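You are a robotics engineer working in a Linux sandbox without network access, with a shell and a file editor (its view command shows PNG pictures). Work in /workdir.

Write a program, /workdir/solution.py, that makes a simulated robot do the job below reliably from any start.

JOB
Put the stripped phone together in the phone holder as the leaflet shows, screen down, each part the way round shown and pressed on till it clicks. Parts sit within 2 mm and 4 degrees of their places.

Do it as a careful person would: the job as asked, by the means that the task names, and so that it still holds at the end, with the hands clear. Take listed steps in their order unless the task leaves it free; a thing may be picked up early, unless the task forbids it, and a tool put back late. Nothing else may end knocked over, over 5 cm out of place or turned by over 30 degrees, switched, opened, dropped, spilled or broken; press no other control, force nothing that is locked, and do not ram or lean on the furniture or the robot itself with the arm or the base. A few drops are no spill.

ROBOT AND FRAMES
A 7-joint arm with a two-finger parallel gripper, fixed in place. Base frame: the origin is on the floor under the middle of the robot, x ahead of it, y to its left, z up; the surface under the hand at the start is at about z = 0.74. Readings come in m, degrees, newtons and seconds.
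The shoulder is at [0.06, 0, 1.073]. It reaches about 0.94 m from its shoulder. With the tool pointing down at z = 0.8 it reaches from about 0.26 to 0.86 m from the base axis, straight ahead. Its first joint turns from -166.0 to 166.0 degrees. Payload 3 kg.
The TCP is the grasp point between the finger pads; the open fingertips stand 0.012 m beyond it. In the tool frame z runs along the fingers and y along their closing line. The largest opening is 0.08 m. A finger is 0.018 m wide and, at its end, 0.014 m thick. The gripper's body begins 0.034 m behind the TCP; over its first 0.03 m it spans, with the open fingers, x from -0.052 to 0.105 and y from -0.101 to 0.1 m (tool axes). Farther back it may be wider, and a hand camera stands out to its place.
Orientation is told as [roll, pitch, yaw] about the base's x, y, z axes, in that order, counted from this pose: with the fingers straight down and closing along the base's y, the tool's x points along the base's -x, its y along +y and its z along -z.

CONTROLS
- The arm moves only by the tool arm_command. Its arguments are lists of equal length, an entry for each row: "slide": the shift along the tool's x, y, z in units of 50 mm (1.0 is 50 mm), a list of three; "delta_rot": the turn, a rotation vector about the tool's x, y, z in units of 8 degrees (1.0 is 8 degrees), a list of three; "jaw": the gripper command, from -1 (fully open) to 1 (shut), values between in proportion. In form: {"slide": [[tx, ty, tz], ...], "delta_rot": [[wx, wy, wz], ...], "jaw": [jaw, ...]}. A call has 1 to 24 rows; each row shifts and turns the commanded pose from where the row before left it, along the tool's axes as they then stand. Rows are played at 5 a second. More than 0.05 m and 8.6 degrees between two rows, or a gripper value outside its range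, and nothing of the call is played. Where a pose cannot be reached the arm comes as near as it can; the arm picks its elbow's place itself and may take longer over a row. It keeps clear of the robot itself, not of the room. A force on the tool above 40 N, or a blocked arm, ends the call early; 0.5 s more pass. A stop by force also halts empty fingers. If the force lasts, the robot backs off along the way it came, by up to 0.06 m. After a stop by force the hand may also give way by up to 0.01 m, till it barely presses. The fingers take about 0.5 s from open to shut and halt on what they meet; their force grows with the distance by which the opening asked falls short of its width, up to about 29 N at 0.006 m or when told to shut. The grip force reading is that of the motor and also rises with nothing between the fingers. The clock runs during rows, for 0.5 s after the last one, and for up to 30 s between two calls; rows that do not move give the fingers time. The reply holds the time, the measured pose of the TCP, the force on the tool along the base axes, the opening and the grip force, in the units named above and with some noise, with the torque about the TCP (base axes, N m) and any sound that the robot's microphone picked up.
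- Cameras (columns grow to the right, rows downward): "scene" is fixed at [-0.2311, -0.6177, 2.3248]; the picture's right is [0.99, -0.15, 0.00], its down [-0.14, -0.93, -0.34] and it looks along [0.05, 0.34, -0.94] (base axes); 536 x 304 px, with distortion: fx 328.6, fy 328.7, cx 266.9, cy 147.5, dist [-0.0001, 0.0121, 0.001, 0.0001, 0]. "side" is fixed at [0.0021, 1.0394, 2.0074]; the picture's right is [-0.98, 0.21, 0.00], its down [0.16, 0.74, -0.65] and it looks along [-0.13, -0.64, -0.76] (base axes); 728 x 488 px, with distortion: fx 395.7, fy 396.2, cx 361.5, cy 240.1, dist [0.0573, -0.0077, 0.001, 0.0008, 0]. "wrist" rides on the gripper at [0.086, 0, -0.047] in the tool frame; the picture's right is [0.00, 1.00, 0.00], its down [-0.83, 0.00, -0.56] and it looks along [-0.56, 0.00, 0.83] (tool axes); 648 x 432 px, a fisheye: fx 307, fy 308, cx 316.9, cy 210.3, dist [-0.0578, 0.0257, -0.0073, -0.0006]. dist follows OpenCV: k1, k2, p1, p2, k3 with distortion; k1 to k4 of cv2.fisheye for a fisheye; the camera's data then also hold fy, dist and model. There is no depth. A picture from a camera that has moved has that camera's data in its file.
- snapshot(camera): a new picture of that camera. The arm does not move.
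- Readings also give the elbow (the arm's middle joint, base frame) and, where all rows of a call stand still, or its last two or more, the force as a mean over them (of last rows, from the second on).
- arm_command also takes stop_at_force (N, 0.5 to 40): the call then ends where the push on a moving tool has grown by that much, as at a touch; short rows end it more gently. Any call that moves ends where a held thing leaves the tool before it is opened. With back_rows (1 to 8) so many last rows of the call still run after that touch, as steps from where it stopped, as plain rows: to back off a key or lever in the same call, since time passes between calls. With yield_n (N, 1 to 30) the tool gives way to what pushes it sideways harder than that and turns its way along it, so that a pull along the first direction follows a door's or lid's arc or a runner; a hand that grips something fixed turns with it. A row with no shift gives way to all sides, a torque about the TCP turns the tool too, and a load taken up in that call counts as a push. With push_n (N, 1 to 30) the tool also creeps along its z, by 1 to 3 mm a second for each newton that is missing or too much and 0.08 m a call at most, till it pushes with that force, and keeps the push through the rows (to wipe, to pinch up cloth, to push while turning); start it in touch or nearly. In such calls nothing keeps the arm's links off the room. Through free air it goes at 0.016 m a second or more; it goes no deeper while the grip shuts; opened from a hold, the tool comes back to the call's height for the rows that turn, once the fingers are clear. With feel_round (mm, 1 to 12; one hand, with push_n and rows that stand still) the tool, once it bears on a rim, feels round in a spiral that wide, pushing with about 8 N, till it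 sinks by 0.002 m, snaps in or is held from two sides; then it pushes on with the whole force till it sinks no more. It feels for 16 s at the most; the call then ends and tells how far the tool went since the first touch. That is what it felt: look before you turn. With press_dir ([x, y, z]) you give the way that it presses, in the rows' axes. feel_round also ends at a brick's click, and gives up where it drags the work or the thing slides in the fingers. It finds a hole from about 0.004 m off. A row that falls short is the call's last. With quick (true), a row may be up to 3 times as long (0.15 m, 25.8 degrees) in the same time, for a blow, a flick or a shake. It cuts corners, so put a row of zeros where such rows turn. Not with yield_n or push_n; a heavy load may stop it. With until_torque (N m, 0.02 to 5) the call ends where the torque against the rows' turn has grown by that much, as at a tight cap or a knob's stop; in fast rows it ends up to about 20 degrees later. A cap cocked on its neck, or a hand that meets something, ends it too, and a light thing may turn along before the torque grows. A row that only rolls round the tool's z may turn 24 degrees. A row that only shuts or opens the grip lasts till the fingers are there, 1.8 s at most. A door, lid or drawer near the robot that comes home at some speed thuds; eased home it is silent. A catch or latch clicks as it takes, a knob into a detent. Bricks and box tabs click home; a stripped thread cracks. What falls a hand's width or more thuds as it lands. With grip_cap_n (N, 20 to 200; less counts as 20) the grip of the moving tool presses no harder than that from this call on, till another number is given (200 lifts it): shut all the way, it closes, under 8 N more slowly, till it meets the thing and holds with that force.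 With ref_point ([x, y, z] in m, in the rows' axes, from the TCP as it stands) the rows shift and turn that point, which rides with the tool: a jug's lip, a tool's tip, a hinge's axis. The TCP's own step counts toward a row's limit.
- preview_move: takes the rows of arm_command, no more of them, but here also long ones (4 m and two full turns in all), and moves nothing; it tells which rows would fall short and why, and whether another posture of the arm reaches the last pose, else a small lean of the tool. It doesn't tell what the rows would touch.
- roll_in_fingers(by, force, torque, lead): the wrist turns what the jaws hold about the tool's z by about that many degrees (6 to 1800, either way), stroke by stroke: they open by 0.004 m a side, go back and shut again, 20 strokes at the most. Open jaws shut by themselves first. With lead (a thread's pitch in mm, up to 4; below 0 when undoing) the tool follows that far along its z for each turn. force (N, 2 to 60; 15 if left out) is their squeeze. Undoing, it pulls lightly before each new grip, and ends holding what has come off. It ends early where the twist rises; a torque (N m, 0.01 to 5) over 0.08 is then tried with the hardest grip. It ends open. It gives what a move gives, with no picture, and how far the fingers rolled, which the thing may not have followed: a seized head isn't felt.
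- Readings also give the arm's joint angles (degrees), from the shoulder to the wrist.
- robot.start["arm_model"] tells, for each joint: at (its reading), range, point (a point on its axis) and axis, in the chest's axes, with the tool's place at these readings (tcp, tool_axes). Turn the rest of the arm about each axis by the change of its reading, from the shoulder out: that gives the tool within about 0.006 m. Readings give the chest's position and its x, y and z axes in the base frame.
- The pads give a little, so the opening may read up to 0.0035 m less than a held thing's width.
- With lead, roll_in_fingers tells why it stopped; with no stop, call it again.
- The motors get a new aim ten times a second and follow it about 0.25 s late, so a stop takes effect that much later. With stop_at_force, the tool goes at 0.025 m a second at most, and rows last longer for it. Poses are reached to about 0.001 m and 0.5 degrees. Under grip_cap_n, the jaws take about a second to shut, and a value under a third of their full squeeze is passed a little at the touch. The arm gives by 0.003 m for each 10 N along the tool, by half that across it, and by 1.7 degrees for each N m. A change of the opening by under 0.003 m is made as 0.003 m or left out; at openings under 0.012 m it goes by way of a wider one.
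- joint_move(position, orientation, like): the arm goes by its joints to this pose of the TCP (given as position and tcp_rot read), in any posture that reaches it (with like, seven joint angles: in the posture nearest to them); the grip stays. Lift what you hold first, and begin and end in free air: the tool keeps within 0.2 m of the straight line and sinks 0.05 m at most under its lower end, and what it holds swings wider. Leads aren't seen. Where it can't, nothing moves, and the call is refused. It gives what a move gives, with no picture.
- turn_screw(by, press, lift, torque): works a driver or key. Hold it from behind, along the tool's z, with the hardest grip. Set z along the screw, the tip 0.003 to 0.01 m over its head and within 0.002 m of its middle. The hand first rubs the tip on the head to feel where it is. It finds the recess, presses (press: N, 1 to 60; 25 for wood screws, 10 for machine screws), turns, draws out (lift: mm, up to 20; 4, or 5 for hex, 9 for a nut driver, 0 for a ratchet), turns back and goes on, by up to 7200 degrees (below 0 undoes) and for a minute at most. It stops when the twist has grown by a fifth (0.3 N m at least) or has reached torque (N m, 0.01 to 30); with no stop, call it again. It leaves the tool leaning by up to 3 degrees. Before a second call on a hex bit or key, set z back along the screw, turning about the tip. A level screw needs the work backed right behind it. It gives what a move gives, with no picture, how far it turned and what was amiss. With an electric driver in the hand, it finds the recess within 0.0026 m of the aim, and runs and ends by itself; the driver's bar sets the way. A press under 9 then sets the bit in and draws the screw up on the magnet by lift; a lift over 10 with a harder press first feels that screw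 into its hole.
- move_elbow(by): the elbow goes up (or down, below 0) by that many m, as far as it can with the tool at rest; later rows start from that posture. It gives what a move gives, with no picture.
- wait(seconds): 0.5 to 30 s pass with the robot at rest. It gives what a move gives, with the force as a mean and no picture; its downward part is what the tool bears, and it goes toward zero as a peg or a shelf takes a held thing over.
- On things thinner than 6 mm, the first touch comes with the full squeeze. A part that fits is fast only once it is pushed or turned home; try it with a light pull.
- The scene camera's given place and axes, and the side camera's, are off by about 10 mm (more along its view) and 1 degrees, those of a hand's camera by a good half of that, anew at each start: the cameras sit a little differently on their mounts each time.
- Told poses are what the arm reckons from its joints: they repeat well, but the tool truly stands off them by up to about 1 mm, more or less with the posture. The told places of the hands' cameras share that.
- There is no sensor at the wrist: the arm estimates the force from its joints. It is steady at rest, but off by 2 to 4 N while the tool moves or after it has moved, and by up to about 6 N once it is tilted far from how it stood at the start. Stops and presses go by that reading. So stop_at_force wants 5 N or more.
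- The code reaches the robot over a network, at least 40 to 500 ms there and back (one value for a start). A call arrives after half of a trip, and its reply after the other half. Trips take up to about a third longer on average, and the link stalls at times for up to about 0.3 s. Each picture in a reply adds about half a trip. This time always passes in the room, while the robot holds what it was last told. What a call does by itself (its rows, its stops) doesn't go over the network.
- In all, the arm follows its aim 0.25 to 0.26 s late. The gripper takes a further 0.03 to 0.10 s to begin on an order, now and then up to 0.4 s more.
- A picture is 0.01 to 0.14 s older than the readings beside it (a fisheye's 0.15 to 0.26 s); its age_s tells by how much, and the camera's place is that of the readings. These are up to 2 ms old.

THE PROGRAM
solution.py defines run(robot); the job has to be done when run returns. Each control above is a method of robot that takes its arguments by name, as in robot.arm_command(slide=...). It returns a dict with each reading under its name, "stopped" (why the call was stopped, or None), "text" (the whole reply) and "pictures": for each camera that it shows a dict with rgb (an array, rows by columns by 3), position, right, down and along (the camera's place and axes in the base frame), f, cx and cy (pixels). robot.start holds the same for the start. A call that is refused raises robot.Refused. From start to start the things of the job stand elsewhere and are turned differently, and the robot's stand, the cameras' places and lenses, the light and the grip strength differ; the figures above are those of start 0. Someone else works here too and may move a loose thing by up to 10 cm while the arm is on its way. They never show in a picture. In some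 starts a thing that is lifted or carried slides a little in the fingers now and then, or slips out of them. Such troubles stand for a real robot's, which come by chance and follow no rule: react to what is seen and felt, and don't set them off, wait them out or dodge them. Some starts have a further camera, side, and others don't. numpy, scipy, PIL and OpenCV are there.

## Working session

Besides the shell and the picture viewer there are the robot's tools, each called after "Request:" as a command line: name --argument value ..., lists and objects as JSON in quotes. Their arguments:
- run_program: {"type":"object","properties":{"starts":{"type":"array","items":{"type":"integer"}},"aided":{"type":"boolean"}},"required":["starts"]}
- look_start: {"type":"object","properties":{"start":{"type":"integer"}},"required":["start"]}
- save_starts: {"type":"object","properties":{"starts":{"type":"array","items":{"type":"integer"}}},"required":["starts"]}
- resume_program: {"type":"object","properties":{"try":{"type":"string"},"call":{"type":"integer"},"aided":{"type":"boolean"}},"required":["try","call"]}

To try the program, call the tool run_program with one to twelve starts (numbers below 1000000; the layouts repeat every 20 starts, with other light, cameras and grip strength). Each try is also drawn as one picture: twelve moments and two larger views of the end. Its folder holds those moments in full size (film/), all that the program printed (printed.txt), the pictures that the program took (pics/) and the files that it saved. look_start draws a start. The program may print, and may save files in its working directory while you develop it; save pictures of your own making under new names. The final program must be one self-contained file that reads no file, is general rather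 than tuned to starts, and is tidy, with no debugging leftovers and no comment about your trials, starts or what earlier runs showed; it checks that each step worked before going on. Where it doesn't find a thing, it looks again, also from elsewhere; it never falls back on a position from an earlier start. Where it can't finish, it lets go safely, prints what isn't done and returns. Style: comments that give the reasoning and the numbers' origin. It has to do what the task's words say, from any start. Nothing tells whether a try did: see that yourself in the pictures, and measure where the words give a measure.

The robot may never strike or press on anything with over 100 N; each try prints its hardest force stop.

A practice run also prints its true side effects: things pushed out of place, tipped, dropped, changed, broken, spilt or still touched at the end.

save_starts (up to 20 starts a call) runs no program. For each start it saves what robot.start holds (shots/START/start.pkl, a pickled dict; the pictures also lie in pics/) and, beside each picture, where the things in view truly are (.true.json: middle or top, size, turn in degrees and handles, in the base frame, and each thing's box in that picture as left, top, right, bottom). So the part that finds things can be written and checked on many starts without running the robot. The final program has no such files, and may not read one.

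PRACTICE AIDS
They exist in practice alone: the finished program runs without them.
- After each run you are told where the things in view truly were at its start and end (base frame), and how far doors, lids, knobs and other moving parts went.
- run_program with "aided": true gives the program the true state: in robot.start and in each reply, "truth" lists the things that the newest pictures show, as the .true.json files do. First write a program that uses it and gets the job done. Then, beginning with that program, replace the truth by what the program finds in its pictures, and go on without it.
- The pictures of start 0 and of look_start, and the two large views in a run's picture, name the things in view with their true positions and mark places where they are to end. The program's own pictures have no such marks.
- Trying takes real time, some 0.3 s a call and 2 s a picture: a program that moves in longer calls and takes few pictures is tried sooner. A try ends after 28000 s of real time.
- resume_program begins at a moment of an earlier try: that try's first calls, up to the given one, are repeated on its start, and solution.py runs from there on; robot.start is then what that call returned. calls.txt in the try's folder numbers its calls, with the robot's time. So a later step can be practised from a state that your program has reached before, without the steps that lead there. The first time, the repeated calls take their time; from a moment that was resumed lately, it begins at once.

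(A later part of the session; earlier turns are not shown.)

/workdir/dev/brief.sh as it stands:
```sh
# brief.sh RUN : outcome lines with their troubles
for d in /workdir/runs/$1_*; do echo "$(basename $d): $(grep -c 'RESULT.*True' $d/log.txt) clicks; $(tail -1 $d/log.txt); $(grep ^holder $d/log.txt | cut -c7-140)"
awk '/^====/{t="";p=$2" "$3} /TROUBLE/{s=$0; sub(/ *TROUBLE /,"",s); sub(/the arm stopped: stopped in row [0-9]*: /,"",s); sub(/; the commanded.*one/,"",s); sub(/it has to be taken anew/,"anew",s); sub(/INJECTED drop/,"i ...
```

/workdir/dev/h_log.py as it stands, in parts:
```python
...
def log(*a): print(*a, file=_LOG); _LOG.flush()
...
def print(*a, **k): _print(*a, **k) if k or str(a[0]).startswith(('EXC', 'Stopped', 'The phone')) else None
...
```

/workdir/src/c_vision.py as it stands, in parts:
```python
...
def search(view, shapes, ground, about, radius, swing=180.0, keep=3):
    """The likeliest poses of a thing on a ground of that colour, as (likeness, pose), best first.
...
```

Request:
run_program --starts '[129,130,131,132,133,134,135,136,137,138]' --aided true

```text
start 129: the program ran to its end; ended at 1807 s after 875 calls; force stops 0; side effects: none; picture: runs/032_start129/film.png
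truly, at the start (base frame, m): phone frame middle [0.624, 0.264, 0.754], turned -53.0 degrees; coin motor middle [0.281, 0.588, 0.753], turned -61.0 degrees; grilled earpiece middle [0.301, 0.551, 0.753], turned -61.0 degrees; headphone module middle [0.321, 0.515, 0.753], turned -61.0 degrees; phone main board middle [0.361, 0.612, 0.753], turned -61.0 degrees; square camera middle [0.342, 0.478, 0.754], turned -61.0 degrees; narrow charging board middle [0.402, 0.538, 0.753], turned -61.0 degrees; inner cover middle [0.444, 0.652, 0.753], turned -61.0 degrees; long loudspeaker middle [0.483, 0.582, 0.754], turned -61.0 degrees; flat battery middle [0.698, 0.319, 0.754], turned -53.0 degrees; phone back shell middle [0.772, 0.374, 0.755], turned -53.0 degrees
truly, at the end (base frame, m): phone frame middle [0.575, 0.455, 0.76], turned -45.0 degrees; phone main board middle [0.554, 0.476, 0.762], turned -45.0 degrees; square camera middle [0.55, 0.48, 0.765], turned -47.0 degrees; narrow charging board middle [0.613, 0.417, 0.763], turned -45.0 degrees; inner cover middle [0.549, 0.481, 0.765], turned -45.0 degrees; long loudspeaker middle [0.522, 0.539, 0.743], turned 131.0 degrees; flat battery middle [0.586, 0.444, 0.763], turned -45.0 degrees; phone back shell middle [0.575, 0.455, 0.764], turned -45.0 degrees; large parts rest middle [0.698, 0.319, 0.749], turned -53.0 degrees; small parts rest middle [0.392, 0.578, 0.748], turned -61.0 degrees; phone leaflet middle [0.756, 0.714, 0.873], turned -36.0 degrees; small plug middle [0.295, 0.698, 0.744], turned -45.0 degrees; worn thumb stick middle [0.914, 0.214, 0.753], turned -45.0 degrees

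start 130: the program ran to its end; ended at 1774 s after 871 calls; force stops 0; side effects: none; picture: runs/032_start130/film.png
truly, at the start (base frame, m): phone frame middle [0.644, 0.143, 0.754], turned -32.0 degrees; coin motor middle [0.301, 0.541, 0.753], turned -60.0 degrees; grilled earpiece middle [0.322, 0.505, 0.753], turned -60.0 degrees; headphone module middle [0.343, 0.468, 0.753], turned -60.0 degrees; phone main board middle [0.381, 0.567, 0.753], turned -60.0 degrees; square camera middle [0.364, 0.432, 0.754], turned -60.0 degrees; narrow charging board middle [0.424, 0.493, 0.753], turned -60.0 degrees; inner cover middle [0.463, 0.608, 0.753], turned -60.0 degrees; long loudspeaker middle [0.503, 0.539, 0.754], turned -60.0 degrees; flat battery middle [0.692, 0.221, 0.754], turned -32.0 degrees; phone back shell middle [0.741, 0.299, 0.755], turned -32.0 degrees; charging lead middle [0.19, 0.593, 0.742]; small plug middle [0.295, 0.628, 0.744], turned -45.0 degrees; large plug middle [0.226, 0.699, 0.744], turned -45.0 degrees; charging lead middle [0.077, 0.706, 0.742]; small plug middle [0.182, 0.741, 0.744], turned -45.0 degrees
truly, at the end (base frame, m): phone frame middle [0.484, 0.318, 0.743], turned -46.0 degrees; coin motor middle [0.436, 0.344, 0.746], turned -46.0 degrees; grilled earpiece middle [0.448, 0.356, 0.746], turned -46.0 degrees; headphone module middle [0.46, 0.368, 0.746], turned -47.0 degrees; phone main board middle [0.464, 0.339, 0.745], turned -46.0 degrees; square camera middle [0.459, 0.344, 0.748], turned -47.0 degrees; narrow charging board middle [0.613, 0.347, 0.759], turned -46.0 degrees; inner cover middle [0.463, 0.608, 0.753], turned -60.0 degrees; long loudspeaker middle [0.503, 0.538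, 0.754], turned -60.0 degrees; flat battery middle [0.693, 0.221, 0.754], turned -32.0 degrees; phone back shell middle [0.741, 0.299, 0.755], turned -32.0 degrees; large parts rest middle [0.692, 0.221, 0.749], turned -32.0 degrees; phone leaflet middle [0.85, 0.524, 0.873], turned -58.0 degrees; worn thumb stick middle [0.914, 0.144, 0.753], turned -45.0 degrees; small parts rest middle [0.412, 0.532, 0.748], turned -60.0 degrees; worn thumb stick middle [0.96, 0.098, 0.753], turned -45.0 degrees

start 131: the program ran to its end; ended at 1657 s after 985 calls; force stops 3, the hardest at 40 N; side effects: none; picture: runs/032_start131/film.png
truly, at the start (base frame, m): phone frame middle [0.456, 0.183, 0.754], turned -44.0 degrees; coin motor middle [0.122, 0.486, 0.753], turned -32.0 degrees; headphone module middle [0.193, 0.441, 0.753], turned -32.0 degrees; phone main board middle [0.18, 0.546, 0.753], turned -32.0 degrees; narrow charging board middle [0.253, 0.501, 0.753], turned -32.0 degrees; inner cover middle [0.233, 0.621, 0.753], turned -32.0 degrees; long loudspeaker middle [0.301, 0.579, 0.754], turned -32.0 degrees; flat battery middle [0.52, 0.249, 0.754], turned -44.0 degrees; phone back shell middle [0.584, 0.316, 0.755], turned -44.0 degrees; charging lead middle [-0.022, 0.593, 0.742]; small plug middle [0.083, 0.628, 0.744], turned -45.0 degrees; small parts rest middle [0.224, 0.53, 0.748], turned -32.0 degrees; large plug middle [0.013, 0.699, 0.744], turned -45.0 degrees; charging lead middle [-0.136, 0.706, 0.742]
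truly, at the end (base frame, m): phone frame middle [0.363, 0.384, 0.76], turned -45.0 degrees; phone main board middle [0.342, 0.406, 0.762], turned -45.0 degrees; square camera middle [0.337, 0.41, 0.765], turned -46.0 degrees; narrow charging board middle [0.4, 0.347, 0.763], turned -45.0 degrees; inner cover middle [0.336, 0.411, 0.765], turned -45.0 degrees; long loudspeaker middle [0.4, 0.347, 0.764], turned -45.0 degrees; flat battery middle [0.374, 0.373, 0.763], turned -45.0 degrees; phone back shell middle [0.363, 0.384, 0.764], turned -45.0 degrees; small parts rest middle [0.223, 0.53, 0.748], turned -32.0 degrees; large parts rest middle [0.52, 0.249, 0.749], turned -44.0 degrees; phone leaflet middle [0.601, 0.545, 0.873], turned -44.0 degrees; small plug middle [0.083, 0.628, 0.744], turned -45.0 degrees; worn thumb stick middle [0.702, 0.144, 0.753], turned -45.0 degrees

start 132: the program ran to its end; ended at 2391 s after 1139 calls; force stops 1, the hardest at 40 N; side effects: none; picture: runs/032_start132/film.png
truly, at the start (base frame, m): phone frame middle [0.602, 0.16, 0.754], turned -23.0 degrees; coin motor middle [0.19, 0.46, 0.753], turned -37.0 degrees; grilled earpiece middle [0.224, 0.435, 0.753], turned -37.0 degrees; headphone module middle [0.257, 0.409, 0.753], turned -37.0 degrees; phone main board middle [0.255, 0.514, 0.753], turned -37.0 degrees; square camera middle [0.29, 0.383, 0.754], turned -37.0 degrees; narrow charging board middle [0.322, 0.463, 0.753], turned -37.0 degrees; inner cover middle [0.314, 0.584, 0.753], turned -37.0 degrees; long loudspeaker middle [0.378, 0.535, 0.754], turned -37.0 degrees; flat battery middle [0.638, 0.244, 0.754], turned -23.0 degrees; phone back shell middle [0.675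, 0.328, 0.755], turned -23.0 degrees; charging lead middle [0.119, 0.593, 0.742]; small parts rest middle [0.296, 0.495, 0.748], turned -37.0 degrees; small plug middle [0.225, 0.628, 0.744], turned -45.0 degrees
truly, at the end (base frame, m): phone frame middle [0.505, 0.384, 0.76], turned -45.0 degrees; phone main board middle [0.483, 0.405, 0.762], turned -45.0 degrees; square camera middle [0.479, 0.41, 0.765], turned -45.0 degrees; narrow charging board middle [0.542, 0.347, 0.763], turned -45.0 degrees; inner cover middle [0.478, 0.411, 0.765], turned -44.0 degrees; long loudspeaker middle [0.44, 0.472, 0.743], turned 158.0 degrees; flat battery middle [0.515, 0.373, 0.763], turned -45.0 degrees; phone back shell middle [0.505, 0.384, 0.764], turned -45.0 degrees; large parts rest middle [0.638, 0.244, 0.749], turned -23.0 degrees; phone leaflet middle [0.732, 0.545, 0.873], turned -45.0 degrees; small parts rest middle [0.295, 0.494, 0.748], turned -38.0 degrees; small plug middle [0.225, 0.628, 0.744], turned -45.0 degrees; worn thumb stick middle [0.844, 0.144, 0.753], turned -45.0 degrees

start 133: the program ran to its end; ended at 1950 s after 959 calls; force stops 0; side effects: none; picture: runs/032_start133/film.png
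truly, at the start (base frame, m): phone frame middle [0.493, 0.348, 0.754], turned -68.0 degrees; coin motor middle [0.181, 0.706, 0.753], turned -48.0 degrees; grilled earpiece middle [0.209, 0.675, 0.753], turned -48.0 degrees; headphone module middle [0.237, 0.644, 0.753], turned -48.0 degrees; phone main board middle [0.254, 0.748, 0.753], turned -48.0 degrees; square camera middle [0.266, 0.613, 0.754], turned -48.0 degrees; narrow charging board middle [0.311, 0.685, 0.753], turned -48.0 degrees; inner cover middle [0.326, 0.806, 0.753], turned -48.0 degrees; long loudspeaker middle [0.38, 0.747, 0.754], turned -48.0 degrees; flat battery middle [0.579, 0.383, 0.754], turned -68.0 degrees; phone back shell middle [0.664, 0.417, 0.755], turned -68.0 degrees; large parts rest middle [0.579, 0.383, 0.749], turned -68.0 degrees
truly, at the end (base frame, m): phone frame middle [0.469, 0.561, 0.76], turned -45.0 degrees; phone main board middle [0.448, 0.582, 0.762], turned -45.0 degrees; square camera middle [0.444, 0.586, 0.765], turned -46.0 degrees; narrow charging board middle [0.506, 0.524, 0.763], turned -45.0 degrees; inner cover middle [0.443, 0.587, 0.765], turned -45.0 degrees; long loudspeaker middle [0.442, 0.471, 0.743], turned 163.0 degrees; flat battery middle [0.48, 0.55, 0.763], turned -45.0 degrees; phone back shell middle [0.469, 0.561, 0.764], turned -45.0 degrees; large parts rest middle [0.579, 0.383, 0.749], turned -68.0 degrees; small parts rest middle [0.292, 0.721, 0.748], turned -48.0 degrees; phone leaflet middle [0.716, 0.743, 0.873], turned -41.0 degrees; small plug middle [0.189, 0.805, 0.744], turned -45.0 degrees; worn thumb stick middle [0.808, 0.32, 0.753], turned -45.0 degrees

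start 134: the program ran to its end; ended at 1576 s after 921 calls; force stops 0; side effects: none; picture: runs/032_start134/film.png
truly, at the start (base frame, m): phone frame middle [0.632, 0.117, 0.754], turned -39.0 degrees; coin motor middle [0.223, 0.466, 0.753], turned -53.0 degrees; grilled earpiece middle [0.249, 0.432, 0.753], turned -53.0 degrees; headphone module middle [0.274, 0.399, 0.753], turned -53.0 degrees; phone main board middle [0.299, 0.501, 0.753], turned -53.0 degrees; square camera middle [0.299, 0.365, 0.754], turned -53.0 degrees; narrow charging board middle [0.351, 0.433, 0.753], turned -53.0 degrees; inner cover middle [0.376, 0.553, 0.753], turned -53.0 degrees; long loudspeaker middle [0.424, 0.488, 0.754], turned -53.0 degrees; flat battery middle [0.69, 0.188, 0.754], turned -39.0 degrees; phone back shell middle [0.749, 0.259, 0.755], turned -39.0 degrees; small parts rest middle [0.335, 0.471, 0.748], turned -53.0 degrees; small plug middle [0.26, 0.592, 0.744], turned -45.0 degrees; charging lead middle [0.155, 0.558, 0.742]; blue phone middle [0.33, 0.725, 0.769], turned -45.0 degrees; large plug middle [0.19, 0.664, 0.744], turned -45.0 degrees
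truly, at the end (base frame, m): phone frame middle [0.54, 0.349, 0.76], turned -45.0 degrees; phone main board middle [0.518, 0.37, 0.762], turned -45.0 degrees; square camera middle [0.514, 0.374, 0.765], turned -45.0 degrees; narrow charging board middle [0.577, 0.312, 0.763], turned -45.0 degrees; inner cover middle [0.513, 0.376, 0.765], turned -45.0 degrees; long loudspeaker middle [0.577, 0.311, 0.764], turned -44.0 degrees; flat battery middle [0.551, 0.338, 0.763], turned -45.0 degrees; phone back shell middle [0.54, 0.349, 0.764], turned -45.0 degrees; large parts rest middle [0.69, 0.188, 0.749], turned -39.0 degrees; small parts rest middle [0.335, 0.471, 0.748], turned -53.0 degrees; phone leaflet middle [0.788, 0.514, 0.873], turned -57.0 degrees; small plug middle [0.26, 0.592, 0.744], turned -45.0 degrees; worn thumb stick middle [0.879, 0.108, 0.753], turned -45.0 degrees

start 135: the program ran to its end; ended at 1302 s after 638 calls; force stops 0; side effects: none; picture: runs/032_start135/film.png
truly, at the start (base frame, m): phone frame middle [0.392, 0.213, 0.754], turned -63.0 degrees; coin motor middle [0.089, 0.563, 0.753], turned -50.0 degrees; grilled earpiece middle [0.116, 0.531, 0.753], turned -50.0 degrees; headphone module middle [0.143, 0.499, 0.753], turned -50.0 degrees; phone main board middle [0.163, 0.603, 0.753], turned -50.0 degrees; square camera middle [0.17, 0.467, 0.754], turned -50.0 degrees; narrow charging board middle [0.218, 0.538, 0.753], turned -50.0 degrees; inner cover middle [0.236, 0.658, 0.753], turned -50.0 degrees; long loudspeaker middle [0.288, 0.597, 0.754], turned -50.0 degrees; flat battery middle [0.474, 0.255, 0.754], turned -63.0 degrees; phone back shell middle [0.556, 0.297, 0.755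], turned -63.0 degrees; charging lead middle [-0.058, 0.628, 0.742]; small plug middle [0.048, 0.663, 0.744], turned -45.0 degrees; small parts rest middle [0.199, 0.575, 0.748], turned -50.0 degrees; large plug middle [-0.022, 0.735, 0.744], turned -45.0 degrees
truly, at the end (base frame, m): phone frame middle [0.361, 0.386, 0.761], turned -43.0 degrees; coin motor middle [0.311, 0.409, 0.759], turned -42.0 degrees; grilled earpiece middle [0.322, 0.421, 0.759], turned -42.0 degrees; headphone module middle [0.334, 0.434, 0.759], turned -40.0 degrees; phone main board middle [0.339, 0.406, 0.761], turned -42.0 degrees; square camera middle [0.335, 0.41, 0.762], turned -43.0 degrees; narrow charging board middle [0.358, 0.39, 0.763], turned -46.0 degrees; inner cover middle [0.236, 0.659, 0.753], turned -50.0 degrees; long loudspeaker middle [0.287, 0.597, 0.754], turned -50.0 degrees; flat battery middle [0.474, 0.255, 0.754], turned -63.0 degrees; phone back shell middle [0.556, 0.297, 0.755], turned -63.0 degrees; large parts rest middle [0.474, 0.255, 0.749], turned -63.0 degrees; phone leaflet middle [0.537, 0.606, 0.873], turned -44.0 degrees; small parts rest middle [0.2, 0.575, 0.748], turned -50.0 degrees; worn thumb stick middle [0.667, 0.179, 0.753], turned -45.0 degrees; small plug middle [0.048, 0.663, 0.744], turned -45.0 degrees

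start 136: the program ran to its end; ended at 1745 s after 973 calls; force stops 0; side effects: none; picture: runs/032_start136/film.png
truly, at the start (base frame, m): phone frame middle [0.523, 0.208, 0.754], turned -40.0 degrees; phone main board middle [0.245, 0.637, 0.753], turned -53.0 degrees; square camera middle [0.245, 0.501, 0.754], turned -53.0 degrees; narrow charging board middle [0.297, 0.569, 0.753], turned -53.0 degrees; inner cover middle [0.322, 0.688, 0.753], turned -53.0 degrees; long loudspeaker middle [0.37, 0.624, 0.754], turned -53.0 degrees; flat battery middle [0.582, 0.278, 0.754], turned -40.0 degrees; phone back shell middle [0.642, 0.349, 0.755], turned -40.0 degrees; large parts rest middle [0.582, 0.278, 0.749], turned -40.0 degrees; worn thumb stick middle [0.773, 0.214, 0.753], turned -45.0 degrees; worn thumb stick middle [0.819, 0.168, 0.753], turned -45.0 degrees
truly, at the end (base frame, m): phone frame middle [0.434, 0.455, 0.76], turned -45.0 degrees; phone main board middle [0.413, 0.476, 0.762], turned -45.0 degrees; square camera middle [0.408, 0.48, 0.765], turned -45.0 degrees; narrow charging board middle [0.471, 0.418, 0.763], turned -46.0 degrees; inner cover middle [0.407, 0.482, 0.765], turned -45.0 degrees; long loudspeaker middle [0.471, 0.417, 0.764], turned -45.0 degrees; flat battery middle [0.445, 0.444, 0.763], turned -45.0 degrees; phone back shell middle [0.434, 0.455, 0.764], turned -45.0 degrees; small parts rest middle [0.28, 0.607, 0.748], turned -53.0 degrees; large parts rest middle [0.582, 0.278, 0.749], turned -40.0 degrees; phone leaflet middle [0.67, 0.652, 0.873], turned -33.0 degrees; small plug middle [0.154, 0.698, 0.744], turned -45.0 degrees; worn thumb stick middle [0.773, 0.214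, 0.753], turned -45.0 degrees

start 137: the program ran to its end; ended at 2017 s after 966 calls; force stops 0; side effects: none; picture: runs/032_start137/film.png
truly, at the start (base frame, m): phone frame middle [0.488, 0.357, 0.754], turned -71.0 degrees; coin motor middle [0.193, 0.703, 0.753], turned -46.0 degrees; headphone module middle [0.252, 0.643, 0.753], turned -46.0 degrees; phone main board middle [0.264, 0.748, 0.753], turned -46.0 degrees; narrow charging board middle [0.324, 0.687, 0.753], turned -46.0 degrees; inner cover middle [0.333, 0.809, 0.753], turned -46.0 degrees; long loudspeaker middle [0.39, 0.751, 0.754], turned -46.0 degrees; flat battery middle [0.575, 0.387, 0.754], turned -71.0 degrees; phone back shell middle [0.662, 0.418, 0.755], turned -71.0 degrees
truly, at the end (base frame, m): phone frame middle [0.469, 0.561, 0.76], turned -45.0 degrees; phone main board middle [0.448, 0.582, 0.762], turned -45.0 degrees; square camera middle [0.443, 0.586, 0.765], turned -44.0 degrees; narrow charging board middle [0.506, 0.524, 0.763], turned -45.0 degrees; inner cover middle [0.442, 0.588, 0.765], turned -45.0 degrees; long loudspeaker middle [0.507, 0.524, 0.764], turned -45.0 degrees; flat battery middle [0.48, 0.55, 0.763], turned -45.0 degrees; phone back shell middle [0.469, 0.561, 0.764], turned -45.0 degrees; large parts rest middle [0.575, 0.388, 0.749], turned -71.0 degrees; small parts rest middle [0.303, 0.722, 0.748], turned -46.0 degrees; phone leaflet middle [0.661, 0.764, 0.873], turned -50.0 degrees; small plug middle [0.189, 0.805, 0.744], turned -45.0 degrees; worn thumb stick middle [0.808, 0.321, 0.753], turned -45.0 degrees

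start 138: the program ran to its end; ended at 1215 s after 708 calls; force stops 0; side effects: none; picture: runs/032_start138/film.png
truly, at the start (base frame, m): phone frame middle [0.607, 0.298, 0.754], turned -45.0 degrees; coin motor middle [0.205, 0.576, 0.753], turned -39.0 degrees; grilled earpiece middle [0.238, 0.55, 0.753], turned -39.0 degrees; headphone module middle [0.27, 0.524, 0.753], turned -39.0 degrees; phone main board middle [0.27, 0.629, 0.753], turned -39.0 degrees; square camera middle [0.303, 0.497, 0.754], turned -39.0 degrees; narrow charging board middle [0.336, 0.576, 0.753], turned -39.0 degrees; inner cover middle [0.331, 0.698, 0.753], turned -39.0 degrees; long loudspeaker middle [0.394, 0.647, 0.754], turned -39.0 degrees; flat battery middle [0.671, 0.363, 0.754], turned -45.0 degrees; phone back shell middle [0.736, 0.429, 0.755], turned -45.0 degrees; charging lead middle [0.119, 0.734, 0.742]; small parts rest middle [0.311, 0.609, 0.748], turned -39.0 degrees
truly, at the end (base frame, m): phone frame middle [0.504, 0.526, 0.76], turned -45.0 degrees; phone main board middle [0.483, 0.547, 0.762], turned -45.0 degrees; square camera middle [0.478, 0.551, 0.765], turned -46.0 degrees; narrow charging board middle [0.541, 0.489, 0.763], turned -45.0 degrees; inner cover middle [0.477, 0.552, 0.765], turned -45.0 degrees; long loudspeaker middle [0.542, 0.488, 0.764], turned -45.0 degrees; flat battery middle [0.515, 0.515, 0.763], turned -45.0 degrees; phone back shell middle [0.575, 0.51, 0.757], turned -58.0 degrees; large parts rest middle [0.671, 0.363, 0.749], turned -45.0 degrees; phone leaflet middle [0.646, 0.798, 0.873], turned -60.0 degrees; small parts rest middle [0.313, 0.611, 0.748], turned -38.0 degrees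; worn thumb stick middle [0.844, 0.285, 0.753], turned -45.0 degrees
```

```bash
cd /workdir; bash dev/brief.sh 032 0 | cut -c1-330 | sed 's/; *\[.*//'; for d in runs/032*; do echo $(basename $d) $(grep "^holder" $d/log.txt | cut -c21-26,45-58) $(grep RESULT $d/log.txt | sed 's/.*proud //; s/ True//; s/ False/f/' | tr '\n' ' '); done
```

```text
032_start129: 9 clicks; calls 875 time 2012
  frame            drop calls 35-110 ok  | inj 56
  main board       drop calls 240-356 ok  | inj 254 | anew 286
  charging board   drop calls 402-463 ok  | inj 416
  inner cover      drop calls 463-496 ok  | inj 477
  loudspeaker      drop calls 496-772 FAILED not found in the first overviews ([522, 539, 743], 131.0, 180) | inj 510 | the fingers do not get down beside it 555 | the fingers do not get down beside it 665
  battery          drop calls 774-834 ok  | inj 789
  back shell       drop calls 834-874 ok  | inj 851
032_start130: 5 clicks; calls 871 time 1847
  frame            drop calls 39-156 ok  | inj 58 | anew 83
  main board       drop calls 342-413 ok  | inj 355
  charging board   drop calls 502-868 FAILED not found in the first overviews ([613, 347, 759], -46.0, 0) | inj 515 | it has not gone home 568 | anew 594 | it has not gone home 646 | it has slid in the fingers 673 | it has not gone home 750
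032_start131: 10 clicks; calls 985 time 1500
  frame            drop calls 39-150 ok  | inj 58 | anew 81 | the force on the tool passed its limit at 40 N (the readings
  main board       drop calls 280-353 ok  | inj 298
  charging board   drop calls 400-529 ok  | inj 415 | anew 440 | the force on the tool passed its limit at 40 N (the readings
  inner cover      drop calls 529-597 ok  | inj 545
  loudspeaker      drop calls 597-766 ok  | inj 610 | the fingers do not get down beside it 641 | the fingers do not get down beside it 668 | anew 699
  battery          drop calls 766-872 ok  | inj 784 | anew 810 | the force on the tool passed its limit at 40 N (the readings
  back shell       drop calls 872-984 ok  | inj 889 | anew 918
032_start132: 9 clicks; calls 1139 time 2179
  frame            drop calls 39-163 ok  | inj 57 | anew 85
  main board       drop calls 288-395 ok  | inj 304 | anew 328
  charging board   drop calls 439-641 ok  | inj 454 | anew 479 | the held thing left the tool 523 | the held thing left the tool 552 | the force on the tool passed its limit at 40 N (the readings
  inner cover      drop calls 641-753 ok  | inj 655 | anew 679
  loudspeaker      drop calls 753-969 FAILED the loudspeaker could not be put in ([440, 472, 743], 158.0, 180) | inj 767 | the fingers do not get down beside it 808 | it is not between the fingers 855 | it is not between the fingers 886 | the fingers do not get down beside it 915 | it is not between the fingers 942 | it is not b
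  battery          drop calls 972-1028 ok  | inj 991
  back shell       drop calls 1028-1138 ok  | inj 1048 | anew 1069
032_start133: 9 clicks; calls 959 time 1954
  frame            drop calls 36-104 ok  | inj 56
  main board       drop calls 251-318 ok  | inj 264
  charging board   drop calls 370-431 ok  | inj 386
  inner cover      drop calls 431-591 ok  | anew 443 | inj 484 | anew 516
  loudspeaker      drop calls 591-859 FAILED not found in the first overviews ([442, 471, 743], 163.0, 180) | anew 612 | inj 653 | the fingers do not get down beside it 699 | it is not between the fingers 725 | the fingers do not get down beside it 745 | the fingers do not get down beside it 767
  battery          drop calls 861-918 ok  | inj 876
  back shell       drop calls 918-958 ok  | inj 934
032_start134: 10 clicks; calls 921 time 1453
  frame            drop calls 38-99 ok  | inj 56
  main board       drop calls 231-342 ok  | inj 247 | anew 274
  charging board   drop calls 387-638 ok  | inj 405 | anew 432 | it has slid in the fingers 475 | it is not between the fingers 521 | it has slid in the fingers 551 | the held thing left the tool 594
  inner cover      drop calls 638-674 ok  | inj 656
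  loudspeaker      drop calls 674-728 ok  | inj 688
  battery          drop calls 728-800 ok  | inj 747
  back shell       drop calls 800-920 ok  | inj 814 | anew 844
032_start135: 5 clicks; calls 638 time 1171
  frame            drop calls 40-106 ok  | inj 57
  main board       drop calls 273-381 ok  | inj 286 | anew 309
  charging board   drop calls 426-635 FAILED the charging board could not be put in ([364, 387, 765], -43.0, 6) | inj 444 | it is not between the fingers 469 | anew 492 | it has not gone home 563 | it is not between the fingers 586 | it is not between the fingers 611 | the held thing left the tool 635
032_start136: 10 clicks; calls 973 time 1618
  frame            drop calls 40-103 ok  | inj 57
  main board       drop calls 235-366 ok  | inj 251 | anew 287
  charging board   drop calls 407-646 ok  | inj 422 | anew 460 | it has slid in the fingers 503 | the held thing left the tool 539 | it has slid in the fingers 570
  inner cover      drop calls 646-681 ok  | inj 662
  loudspeaker      drop calls 681-748 ok  | inj 701
  battery          drop calls 748-857 ok  | inj 768 | anew 792
  back shell       drop calls 857-972 ok  | inj 871 | anew 902
032_start137: 10 clicks; calls 966 time 1876
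  frame            drop calls 37-105 ok  | inj 57
  main board       drop calls 248-393 ok  | inj 263 | anew 287 | the held thing left the tool 335
  charging board   drop calls 441-530 ok  | inj 459 | the held thing left the tool 480
  inner cover      drop calls 530-609 ok  | anew 544 | inj 589
  loudspeaker      drop calls 609-686 ok  | anew 622 | inj 664
  battery          drop calls 686-844 ok  | inj 700 | anew 780
  back shell       drop calls 844-965 ok  | inj 860 | anew 883
032_start138: 9 clicks; calls 708 time 1158
  frame            drop calls 37-110 ok  | inj 63
  main board       drop calls 239-352 ok  | inj 252 | anew 282
  charging board   drop calls 410-472 ok  | inj 424
  inner cover      drop calls 472-584 ok  | inj 489 | anew 512
  loudspeaker      drop calls 584-645 ok  | inj 601
  battery          drop calls 645-681 ok  | inj 664
  back shell       drop calls 681-705 FAILED the back shell lies out of reach ([575, 510, 757], -58.0, 27) | inj 698
032_start129 742.6 elt - seen 1.4 -0.3f -0.2 -0.1 -0.2 0.1 0.2 -0.1 0.3 -0.1 0.1
032_start130 739.4 elt - seen -0. -0.1f -0.3 -0.1 -0.1 -0.2 -0.2 2.3f 1.4f -4.3f
032_start131 741.0 elt - seen 0.5 -0.4f -0.0 -0.1 0.1 -0.0 0.1 -0.3 0.2 0.2 0.1 0.3
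032_start132 741.2 elt - seen -0. -0.3f -0.1 0.1 -0.1 -0.3 0.0 -0.5 -0.1 -0.2 -0.2
032_start133 740.5 elt - seen 0.2 -0.1f 0.0 -0.1 -0.3 -0.1 -0.1 -0.3 0.1 -0.3 -0.1
032_start134 740.7 elt - seen 0.4 -0.3f -0.2 0.2 -0.1 0.0 -0.1 -0.3 0.0 -0.2 -0.1 0.3
032_start135 739.8 elt - seen 0.1 -0.4f 0.1 0.1 0.2 0.0 -0.0 2.6f
032_start136 741.0 elt - seen 0.7 -0.3f -0.3 -0.1 -0.3 -0.4 0.0 -0.3 0.4 0.0 0.1 -0.0
032_start137 740.1 elt - seen -0. -0.3f -0.3 -0.1 0.0 0.0 0.3 -0.2 0.2 0.2 0.0 0.0
032_start138 740.5 elt - seen -0. -0.2f -0.3 -0.2 -0.3 -0.2 -0.0 -0.1 -0.1 -0.1 -0.1
```

```bash
cd /workdir; python - <<'E'
import glob,re
# all grips off-slot on mat/plate: descent tail, result
for f in sorted(glob.glob('runs/03[012]*/log.txt')):
    L=open(f).read().splitlines(); cur=None; z=None
    for i,l in enumerate(L):
        m=re.match(r'==== (.*?)( \d+)?$',l.strip())
        if m: cur=m.group(1)
        m=re.match(r"\s+(?:recognised \('|again )\[(\S+) (\S+) (\S+) \| (\S+) (\S+) (\S+)\]",l)
        if m: p=list(map(float,m.groups()))
        if l.startswith('  descent') and p[2]<4.5 and abs(p[4])+abs(p[5])<4 and cur in('charging board','main board','frame','battery'):
            g=re.search(r'grip (\d+) \[(\S+) (\S+) (\S+) \|',L[i-1]); tail=l.split('[')[0].split()[-2:]; off=l.split('[')[1].rstrip(']').split()
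            nxt=[x for x in L[i+1:i+30] if not 'truth' in x]
            out=[]
            for x in nxt:
                if x.startswith('  gripped'): out.append(x[10:])
                if x.startswith('  in hand'): out.append('dz %s'%x.split('[')[1].split(']')[0].split()[2])
                if 'TROUBLE' in x: out.append('!'+x[10:].replace('the arm stopped: stopped in row','')[:34]); break
                if 'RESULT' in x: out.append('OK'); break
            print(f[5:8],f[14:17],'%-14s z %4.1f turn %s tip %s'%(cur,p[2],g.group(1),g.group(4)),tail,off[2],' '.join(out))
E
```

```text
030 100 frame          z  0.1 turn 180 tip -0.9 ['2.6:-1', '1.0:0'] -0.96 55.9 of 56.8, 18 N, load 3 dz -0.12 OK
030 102 frame          z -0.1 turn 180 tip -0.9 ['1.1:4', '1.1:4'] -1.11 56.0 of 56.8, 18 N, load 4 dz -0.41 ! 3: the held thing left the tool; 
030 114 main board     z -0.0 turn 180 tip -0.7 ['0.8:-1', '0.5:2'] -0.47 52.2 of 53.0, 17 N, load 4 dz -0.12 OK
031 120 frame          z  0.2 turn 180 tip -1.2 ['1.2:4', '1.2:4'] -1.15 56.1 of 56.8, 20 N, load 6 dz -0.06 OK
031 120 main board     z -0.2 turn 180 tip -0.8 ['0.8:3', '0.8:4'] -0.78 ! 1: the force on the tool passed i
031 120 main board     z -0.1 turn 360 tip -1.0 ['0.9:3', '0.9:3'] -0.92 52.1 of 53.0, 19 N, load 3 dz -0.17 OK
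031 120 battery        z -0.2 turn 180 tip 1.0 ['2.6:0', '0.4:-0'] -0.38 52.4 of 53.4, 19 N, load 0 dz -0.44 OK
031 121 main board     z  3.9 turn 180 tip -1.0 ['2.7:2', '0.5:4'] -0.54 52.4 of 53.0, 17 N, load 3 dz 0.04 OK
031 122 frame          z  0.1 turn 180 tip -0.9 ['2.8:1', '1.0:4'] -1.05 56.1 of 56.8, 17 N, load 2 dz 0.02 OK
031 122 main board     z -0.4 turn 180 tip -0.7 ['1.1:1', '1.1:2'] -1.08 52.1 of 53.0, 18 N, load 4 dz -0.48 OK
031 122 charging board z  4.2 turn 180 tip -1.0 ['2.0:1', '1.0:3'] -1.03 43.1 of 43.5, 18 N, load 4 dz -0.93 OK
031 123 frame          z  0.2 turn 180 tip -1.1 ['3.0:0', '1.2:2'] -1.17 55.9 of 56.8, 21 N, load 4 dz -0.3 OK
031 124 battery        z -0.0 turn 180 tip 1.0 ['2.0:0', '0.0:0'] -0.03 52.2 of 53.4, 20 N, load -0 dz 0.17 OK
031 126 frame          z -0.2 turn 180 tip -0.6 ['0.1:1', '-0.0:1'] 0.04 56.0 of 56.8, 18 N, load 0 dz -0.3 OK
031 126 charging board z  0.6 turn 180 tip -1.0 ['2.0:0', '0.0:1'] -0.01 36.8 of 43.5, 18 N, load 2 dz 0.69 OK
031 127 frame          z  0.2 turn 180 tip -1.3 ['3.2:1', '0.9:4'] -0.92 56.1 of 56.8, 18 N, load 6 dz 0.02 OK
031 127 main board     z  3.7 turn 180 tip -1.0 ['2.0:-2', '1.0:1'] -1.03 52.4 of 53.0, 17 N, load 3 dz -1.07 OK
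031 127 charging board z  3.5 turn 180 tip -1.0 ['2.3:2', '1.1:4'] -1.09 43.1 of 43.5, 18 N, load 2 dz -1.37 OK
031 128 frame          z  0.2 turn 180 tip -1.2 ['2.4:2', '1.5:6'] -1.68 55.9 of 56.8, 17 N, load 0 dz -0.2 OK
031 129 frame          z  0.1 turn 180 tip -0.9 ['2.9:-0', '1.8:4'] -1.8 55.9 of 56.8, 18 N, load 4 dz -0.05 OK
032 129 main board     z  0.5 turn 180 tip -1.0 ['0.3:1', '0.3:1'] -0.33 52.2 of 53.0, 18 N, load 3 dz -0. OK
032 129 charging board z  4.0 turn 180 tip -1.0 ['2.7:1', '0.3:2'] -0.31 43.0 of 43.5, 18 N, load 1 dz -1.04 OK
032 130 frame          z  0.2 turn 180 tip -1.3 ['1.0:1', '0.9:2'] -0.89 55.9 of 56.8, 17 N, load 4 dz 0.08 OK
032 130 main board     z  3.3 turn 180 tip -1.0 ['1.1:3', '1.1:3'] -1.06 52.2 of 53.0, 18 N, load 4 dz -1.6 OK
032 130 charging board z  4.0 turn 180 tip -1.0 ['2.6:2', '1.9:6'] -2.1 36.8 of 43.5, 20 N, load 2 dz 0.52 OK
032 131 frame          z  0.3 turn 180 tip -1.2 ['0.7:1', '0.6:3'] -0.74 56.0 of 56.8, 20 N, load 4 dz -0.15 OK
032 131 main board     z  4.0 turn 180 tip -1.0 ['0.5:3', '0.5:3'] -0.48 52.2 of 53.0, 21 N, load -0 dz -0.05 OK
032 131 charging board z -0.0 turn 180 tip -0.9 ['2.3:-1', '0.2:-1'] -0.22 ! 1: the force on the tool passed i
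032 131 charging board z  0.1 turn 360 tip -1.0 ['2.9:3', '0.3:5'] -0.32 36.9 of 43.5, 20 N, load 1 dz -0.11 OK
032 131 battery        z -0.3 turn 180 tip 1.0 ['0.1:-1', '0.1:-1'] -0.14 52.2 of 53.4, 21 N, load -1 dz -0.1 OK
032 132 frame          z -0.0 turn 180 tip -1.1 ['3.1:1', '0.8:3'] -0.76 55.9 of 56.8, 17 N, load 1 dz -0.04 OK
032 132 main board     z -0.7 turn 180 tip -0.4 ['1.7:2', '0.4:3'] -0.38 52.1 of 53.0, 18 N, load 3 dz -0.34 OK
032 132 charging board z -0.1 turn 180 tip -0.9 ['0.4:3', '0.4:3'] -0.49 ! 3: the held thing left the tool; 
032 132 charging board z  0.1 turn 180 tip -1.0 ['0.3:0', '0.4:0'] -0.4 ! 3: the held thing left the tool; 
032 132 charging board z -0.2 turn 180 tip -0.8 ['0.2:2', '0.2:2'] -0.24 ! 1: the force on the tool passed i
032 132 charging board z -0.0 turn 360 tip -0.8 ['2.1:-0', '0.5:1'] -0.52 42.9 of 43.5, 18 N, load 2 dz -0.49 OK
032 133 main board     z -0.3 turn 180 tip -0.8 ['0.6:2', '0.6:3'] -0.58 52.1 of 53.0, 19 N, load 1 dz -0.22 OK
032 133 charging board z  0.0 turn 180 tip -1.0 ['2.8:1', '0.9:4'] -0.86 43.1 of 43.5, 19 N, load 1 dz -0.26 OK
032 134 main board     z -0.1 turn 180 tip -0.9 ['0.6:0', '0.5:3'] -0.46 52.3 of 53.0, 18 N, load -0 dz -0.25 OK
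032 134 charging board z -0.3 turn 270 tip -0.8 ['0.6:2', '0.6:2'] -0.64 12.5 of 13.0, 19 N, load 2 dz -0.04 !it has to be taken anew 432
032 134 charging board z  0.1 turn 180 tip -1.0 ['2.3:0', '0.6:1'] -0.63 42.9 of 43.5, 17 N, load -0 dz -2.85 !it has slid in the fingers 475
032 134 charging board z  0.2 turn 180 tip -1.0 ['2.8:1', '0.6:3'] -0.74 33.8 of 43.5, 0 N, load -0 !it is not between the fingers 521
032 134 charging board z  0.0 turn 180 tip -1.0 ['0.6:1', '0.6:2'] -0.62 42.9 of 43.5, 17 N, load 2 dz -0.21 !it has slid in the fingers 551
032 134 charging board z  0.1 turn 360 tip -0.6 ['1.9:-1', '0.5:0'] -0.53 ! 2: the held thing left the tool; 
032 134 charging board z  0.2 turn 180 tip -1.0 ['2.4:-1', '0.5:-0'] -0.52 42.9 of 43.5, 18 N, load 1 dz -0.07 OK
032 134 battery        z  3.7 turn 180 tip 1.0 ['2.1:-1', '-0.2:-0'] 0.25 52.3 of 53.4, 18 N, load -0 dz 0.14 OK
032 135 main board     z -0.3 turn 180 tip -0.5 ['2.8:0', '0.4:3'] -0.46 52.1 of 53.0, 17 N, load 2 dz -0. OK
032 136 main board     z  0.1 turn 180 tip -1.0 ['0.4:4', '0.4:4'] -0.53 52.2 of 53.0, 19 N, load 2 dz -0.36 OK
032 136 charging board z  0.2 turn 180 tip -0.9 ['2.1:1', '0.4:1'] -0.39 42.9 of 43.5, 19 N, load 2 dz 0.61 !it has slid in the fingers 503
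032 136 charging board z  0.3 turn 180 tip -1.0 ['2.7:0', '0.2:1'] -0.2 ! 1: the held thing left the tool; 
032 136 charging board z  0.4 turn 180 tip -1.0 ['0.2:2', '0.2:2'] -0.24 42.9 of 43.5, 18 N, load 2 dz -1.16 !it has slid in the fingers 570
032 136 charging board z -0.6 turn 360 tip -0.5 ['2.4:-1', '0.5:-0'] -0.45 42.9 of 43.5, 18 N, load 1 dz 1.67 OK
032 136 battery        z  0.1 turn 180 tip 1.0 ['0.1:-0', '0.1:-0'] -0.11 52.2 of 53.4, 19 N, load 1 dz 0.08 OK
032 137 main board     z -0.1 turn 180 tip -0.9 ['2.7:2', '0.5:4'] -0.71 ! 4: the held thing left the tool; 
032 137 main board     z -0.5 turn 360 tip -0.5 ['0.4:-1', '0.4:-1'] -0.37 52.3 of 53.0, 19 N, load 2 dz -0.48 OK
032 137 charging board z -0.4 turn 180 tip -0.4 ['-0.0:2', '-0.0:2'] 0.04 ! 2: the held thing left the tool; 
032 137 charging board z -0.3 turn 180 tip -0.7 ['0.7:1', '0.7:1'] -0.66 43.0 of 43.5, 20 N, load 1 dz -0.67 OK
032 137 battery        z -0.1 turn 180 tip 1.0 ['2.2:0', '0.3:1'] -0.27 52.3 of 53.4, 19 N, load 1 dz -0.27 OK
032 138 main board     z  0.1 turn 180 tip -1.0 ['0.3:1', '0.3:1'] -0.31 52.2 of 53.0, 19 N, load -0 dz -0.06 OK
032 138 charging board z  4.2 turn 180 tip -1.0 ['0.3:3', '0.2:3'] -0.3 42.9 of 43.5, 20 N, load -1 dz -1.39 OK
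```

```bash
cd /workdir; show(){ echo "--- $1 $2"; awk -v a="==== $2" 'index($0,a){p=1} p&&/injected/{q=1} p&&q&&!/overview|inspect|recognised None|holder at|truth [cghs]|truth phone main/{print; n++} /^OUTCOME/&&p{exit} n>'$3'{exit}' runs/032_start$1/log.txt | cut -c1-150; }; show 130 "charging" 36; show 135 charging 40; show 138 back 8; show 131 loud 24
```

```text
--- 130 charging
  injected at [40.6 -1.6 40.2 | -0.9 0.2 0.1]
  TROUBLE INJECTED drop 515
      truth narrow charging board [584, 369, 763] (-47.0, 0)
  recognised ('[17.1 -4.1 20.9 | -1.6 -0.2 0.1]', '0.65') 1.55
  grip 180 [0.0 -3.0 -0.9 | 180.0 0.0 -4.0] opening 57.5 True spare 175
  descent 17.7:1 14.6:1 12.2:1 9.9:2 7.7:2 4.7:1 2.6:2 -0.2:3  [ 0.55 -1.25 -0.47]
  gripped 41.6 of 43.5, 14 N, load 2
      truth narrow charging board [583, 369, 763] (-46.0, 0)
  in hand [-0.03  0.14 -0.15] [-3.71 -0.09  0.05] 0.41
      truth phone frame [606, 364, 779] (-45.0, 5)
      truth narrow charging board [614, 349, 782] (-45.0, 4)
  watch [0.02 0.04 0.11] [-0.   -0.28  0.06] 0.48 opening 41.4
  down [ 0.02 -0.41 -3.8   0.39  0.2  -0.01] 8.0:0 7.5:2 6.8:4 
      truth phone frame [606, 364, 764] (-45.0, 2)
      truth narrow charging board [614, 349, 767] (-45.0, 2)
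  watch [-0.04  0.1  -0.27] [ 0.78 -0.24  0.12] 0.44 opening 41.6
  press 3.3:2 2.8:4 2.5:5 2.5:8 2.5:9 2.2:13 2.2:14 2.2:16 2.1:18 2.1:20 2.1:22 2.0:26 2.3:28
  RESULT charging board proud 2.3 False
  TROUBLE it has not gone home 568
      truth phone frame [606, 366, 761] (-45.0, 8)
      truth narrow charging board [614, 353, 766] (-46.0, 8)
  recognised ('[49.8 5.8 24.3 | -0.8 0.5 4.4]', '0.56') 1.41
  grip 180 [0.0 0.0 -1.0 | 180.0 0.0 4.0] opening 51.5 False spare 144
  descent 17.1:-1 15.3:1 11.9:-0 9.9:-0 6.8:0 4.8:-1 2.5:1 1.3:3  [ 0.17  1.56 -1.36]
  gripped 41.4 of 43.5, 14 N, load 4
      truth phone frame [607, 368, 763] (-45.0, 1)
      truth narrow charging board [614, 354, 766] (-46.0, 2)
  in hand [-0.04  0.38 -0.32] [-1.59 -1.01  0.05] 0.42
  TROUBLE it has to be taken anew 594
      truth phone frame [605, 365, 761] (-49.0, 8)
      truth narrow charging board [611, 353, 765] (-50.0, 8)
  recognised ('[47.2 4.0 23.4 | -4.7 -1.0 3.9]', '0.59') 1.44
  grip 180 [0.0 0.0 -0.6 | 180.0 0.0 4.0] opening 51.5 True spare 145
  descent 17.6:-2 15.1:-0 12.7:-1 10.8:-1 7.7:-0 5.6:-2 3.0:-2 2.1:3  [-0.29  1.28 -2.19]
  gripped 36.8 of 43.5, 20 N, load 4
      truth phone frame [599, 360, 760] (-47.0, 6)
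      truth narrow charging board [609, 352, 764] (-52.0, 1)
--- 135 charging
  injected at [17.6 0.3 40.1 | -0.4 0.0 0.2]
  TROUBLE INJECTED drop 444
      truth narrow charging board [326, 422, 763] (-36.0, 0)
  recognised ('[-3.4 1.3 20.4 | 9.5 0.2 0.3]', '0.76') 1.66
  again [-3.2 1.3 20.6 | 9.2 0.4 0.5] 0.73
  grip 180 [9.0 6.0 -0.2 | 180.0 0.0 4.0] opening 63.5 False spare 280
  descent 17.8:-1 15.0:2 12.5:1 10.2:2 7.9:1 4.5:2 2.4:2 0.4:2 0.4:2  [ 0.07  1.64 -0.28]
  gripped 35.3 of 43.5, 5 N, load 2
  TROUBLE it is not between the fingers 469
      truth phone frame [327, 419, 760] (-45.0, 0)
      truth narrow charging board [322, 418, 763] (-35.0, 0)
  recognised ('[-2.4 -4.3 20.7 | 9.8 0.1 0.2]', '0.77') 1.70
  again [-2.4 -4.4 20.8 | 9.5 0.3 0.3] 0.73
  grip 180 [4.5 -6.0 -0.9 | 180.0 0.0 -4.0] opening 63.5 False spare 323
  descent 17.8:0 14.5:0 12.6:1 10.6:-1 7.3:-0 5.0:1 2.6:0 0.1:2  [-0.3  -1.54  0.02]
  gripped 44.2 of 43.5, 11 N, load 2
      truth narrow charging board [322, 418, 763] (-36.0, 0)
  in hand [-0.21 -1.46  0.02] [-4.02 -0.01 -0.09] 0.49
  TROUBLE it has to be taken anew 492
  lay aside [-0.0 -105.0 0.0 | -0.0 0.0 0.0]
  down [ 0.3  -0.27 -0.62 -0.1  -0.    0.21] 14.3:0 13.3:2 11.3:0 10.6:-0 9.6:1 7.4:0 6.6:0 5.5:1 4.7:0 3.7:-0 3.6:6 
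      truth phone frame [323, 420, 763] (-36.0, 0)
      truth narrow charging board [321, 417, 765] (-33.0, 0)
  recognised ('[-2.4 -6.5 23.7 | 11.9 0.4 0.1]', '0.63') 1.57
  grip 180 [0.0 -3.0 -1.2 | 180.0 0.0 -4.0] opening 57.5 True spare 322
  descent 17.2:2 14.8:2 12.6:2 10.3:2 7.1:2 5.2:2 2.2:2 0.2:3 0.2:3  [-0.37 -1.48 -0.3 ]
  gripped 41.6 of 43.5, 14 N, load 1
      truth phone frame [322, 422, 763] (-33.0, 0)
      truth narrow charging board [321, 418, 765] (-32.0, 0)
  in hand [ 0.04  0.88 -0.34] [-2.94  0.13 -0.16] 0.47
      truth phone frame [369, 390, 778] (-44.0, 4)
      truth narrow charging board [367, 386, 781] (-44.0, 4)
  watch [-0.01  0.14 -0.03] [ 0.06  0.3  -0.11] 0.49 opening 41.6
  down [-0.18 -0.49 -5.27  0.5  -0.09 -0.08] 8.8:3 8.3:5 
      truth phone frame [370, 390, 764] (-44.0, 3)
      truth narrow charging board [367, 386, 767] (-43.0, 3)
  watch [-0.04  0.08 -0.14] [ 0.32 -0.01  0.05] 0.49 opening 41.6
  press 2.9:-0 2.8:2 2.8:4 2.7:10 2.7:12 2.6:15
  RESULT charging board proud 2.6 False
  TROUBLE it has not gone home 563
      truth phone frame [370, 392, 763] (-45.0, 6)
--- 138 back
  injected at [32.8 15.0 39.6 | 0.1 -0.1 0.5]
  TROUBLE INJECTED drop 698
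      truth phone back shell [575, 510, 757] (-58.0, 27)
  recognised ('[60.5 37.2 12.7 | -12.9 0.2 -27.1]', '0.95') 1.54
OUTCOME back shell       drop calls 681-705 FAILED the back shell lies out of reach ([575, 510, 757], -58.0, 27)
--- 131 loud
  injected at [9.0 17.5 40.7 | 2.5 0.1 -0.0]
  TROUBLE INJECTED drop 610
      truth long loudspeaker [397, 408, 754] (-16.0, 47)
  recognised ('[8.5 2.3 14.7 | -179.2 14.2 2.8]', '0.59') 1.14
  again [8.6 2.4 14.6 | -179.2 14.2 3.0] 0.47
  grip 180 [-9.0 -0.0 4.4 | 180.0 0.0 -4.0] opening 61.5 False spare 275
  descent 17.8:-1 15.4:0 12.4:1 9.8:0 8.2:-1 7.3:4 4.4:3 3.2:6  [-0.39 -0.85 -3.25]
  TROUBLE the fingers do not get down beside it 641
      truth phone frame [362, 384, 760] (-45.0, 2)
      truth narrow charging board [400, 346, 763] (-45.0, 2)
      truth inner cover [336, 410, 765] (-45.0, 2)
      truth long loudspeaker [397, 407, 754] (-2.0, 28)
  recognised ('[8.4 39.3 11.1 | 43.2 14.3 -24.4]', '0.90') 1.40
  again [8.2 39.3 10.8 | 43.1 14.7 -24.4] 0.85
  grip 180 [-4.5 -0.0 4.0 | 180.0 0.0 -4.0] opening 57.0 False spare 174
  descent 16.8:-1 14.8:-1 11.5:0 9.2:1 6.1:1 3.5:0 1.6:2 0.7:5  [ 0.23 -1.72 -1.37]
  TROUBLE the fingers do not get down beside it 668
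      truth phone frame [363, 384, 760] (-45.0, 0)
      truth narrow charging board [400, 347, 763] (-45.0, 0)
      truth inner cover [336, 411, 765] (-45.0, 0)
      truth long loudspeaker [399, 408, 754] (-8.0, 27)
  recognised ('[9.5 42.0 11.5 | 37.3 11.3 -24.5]', '0.91') 1.41
  again [9.2 42.0 11.2 | 37.1 11.4 -24.6] 0.93
  grip 450 [-0.0 9.4 2.1 | 90.0 0.0 4.0] opening 18.4 False spare 146
  descent 17.1:-1 15.1:1 12.0:-1 9.4:-2 6.3:0 4.4:-1 1.9:-1 -0.2:3 -0.2:3  [0.09 1.52 0.72]
```

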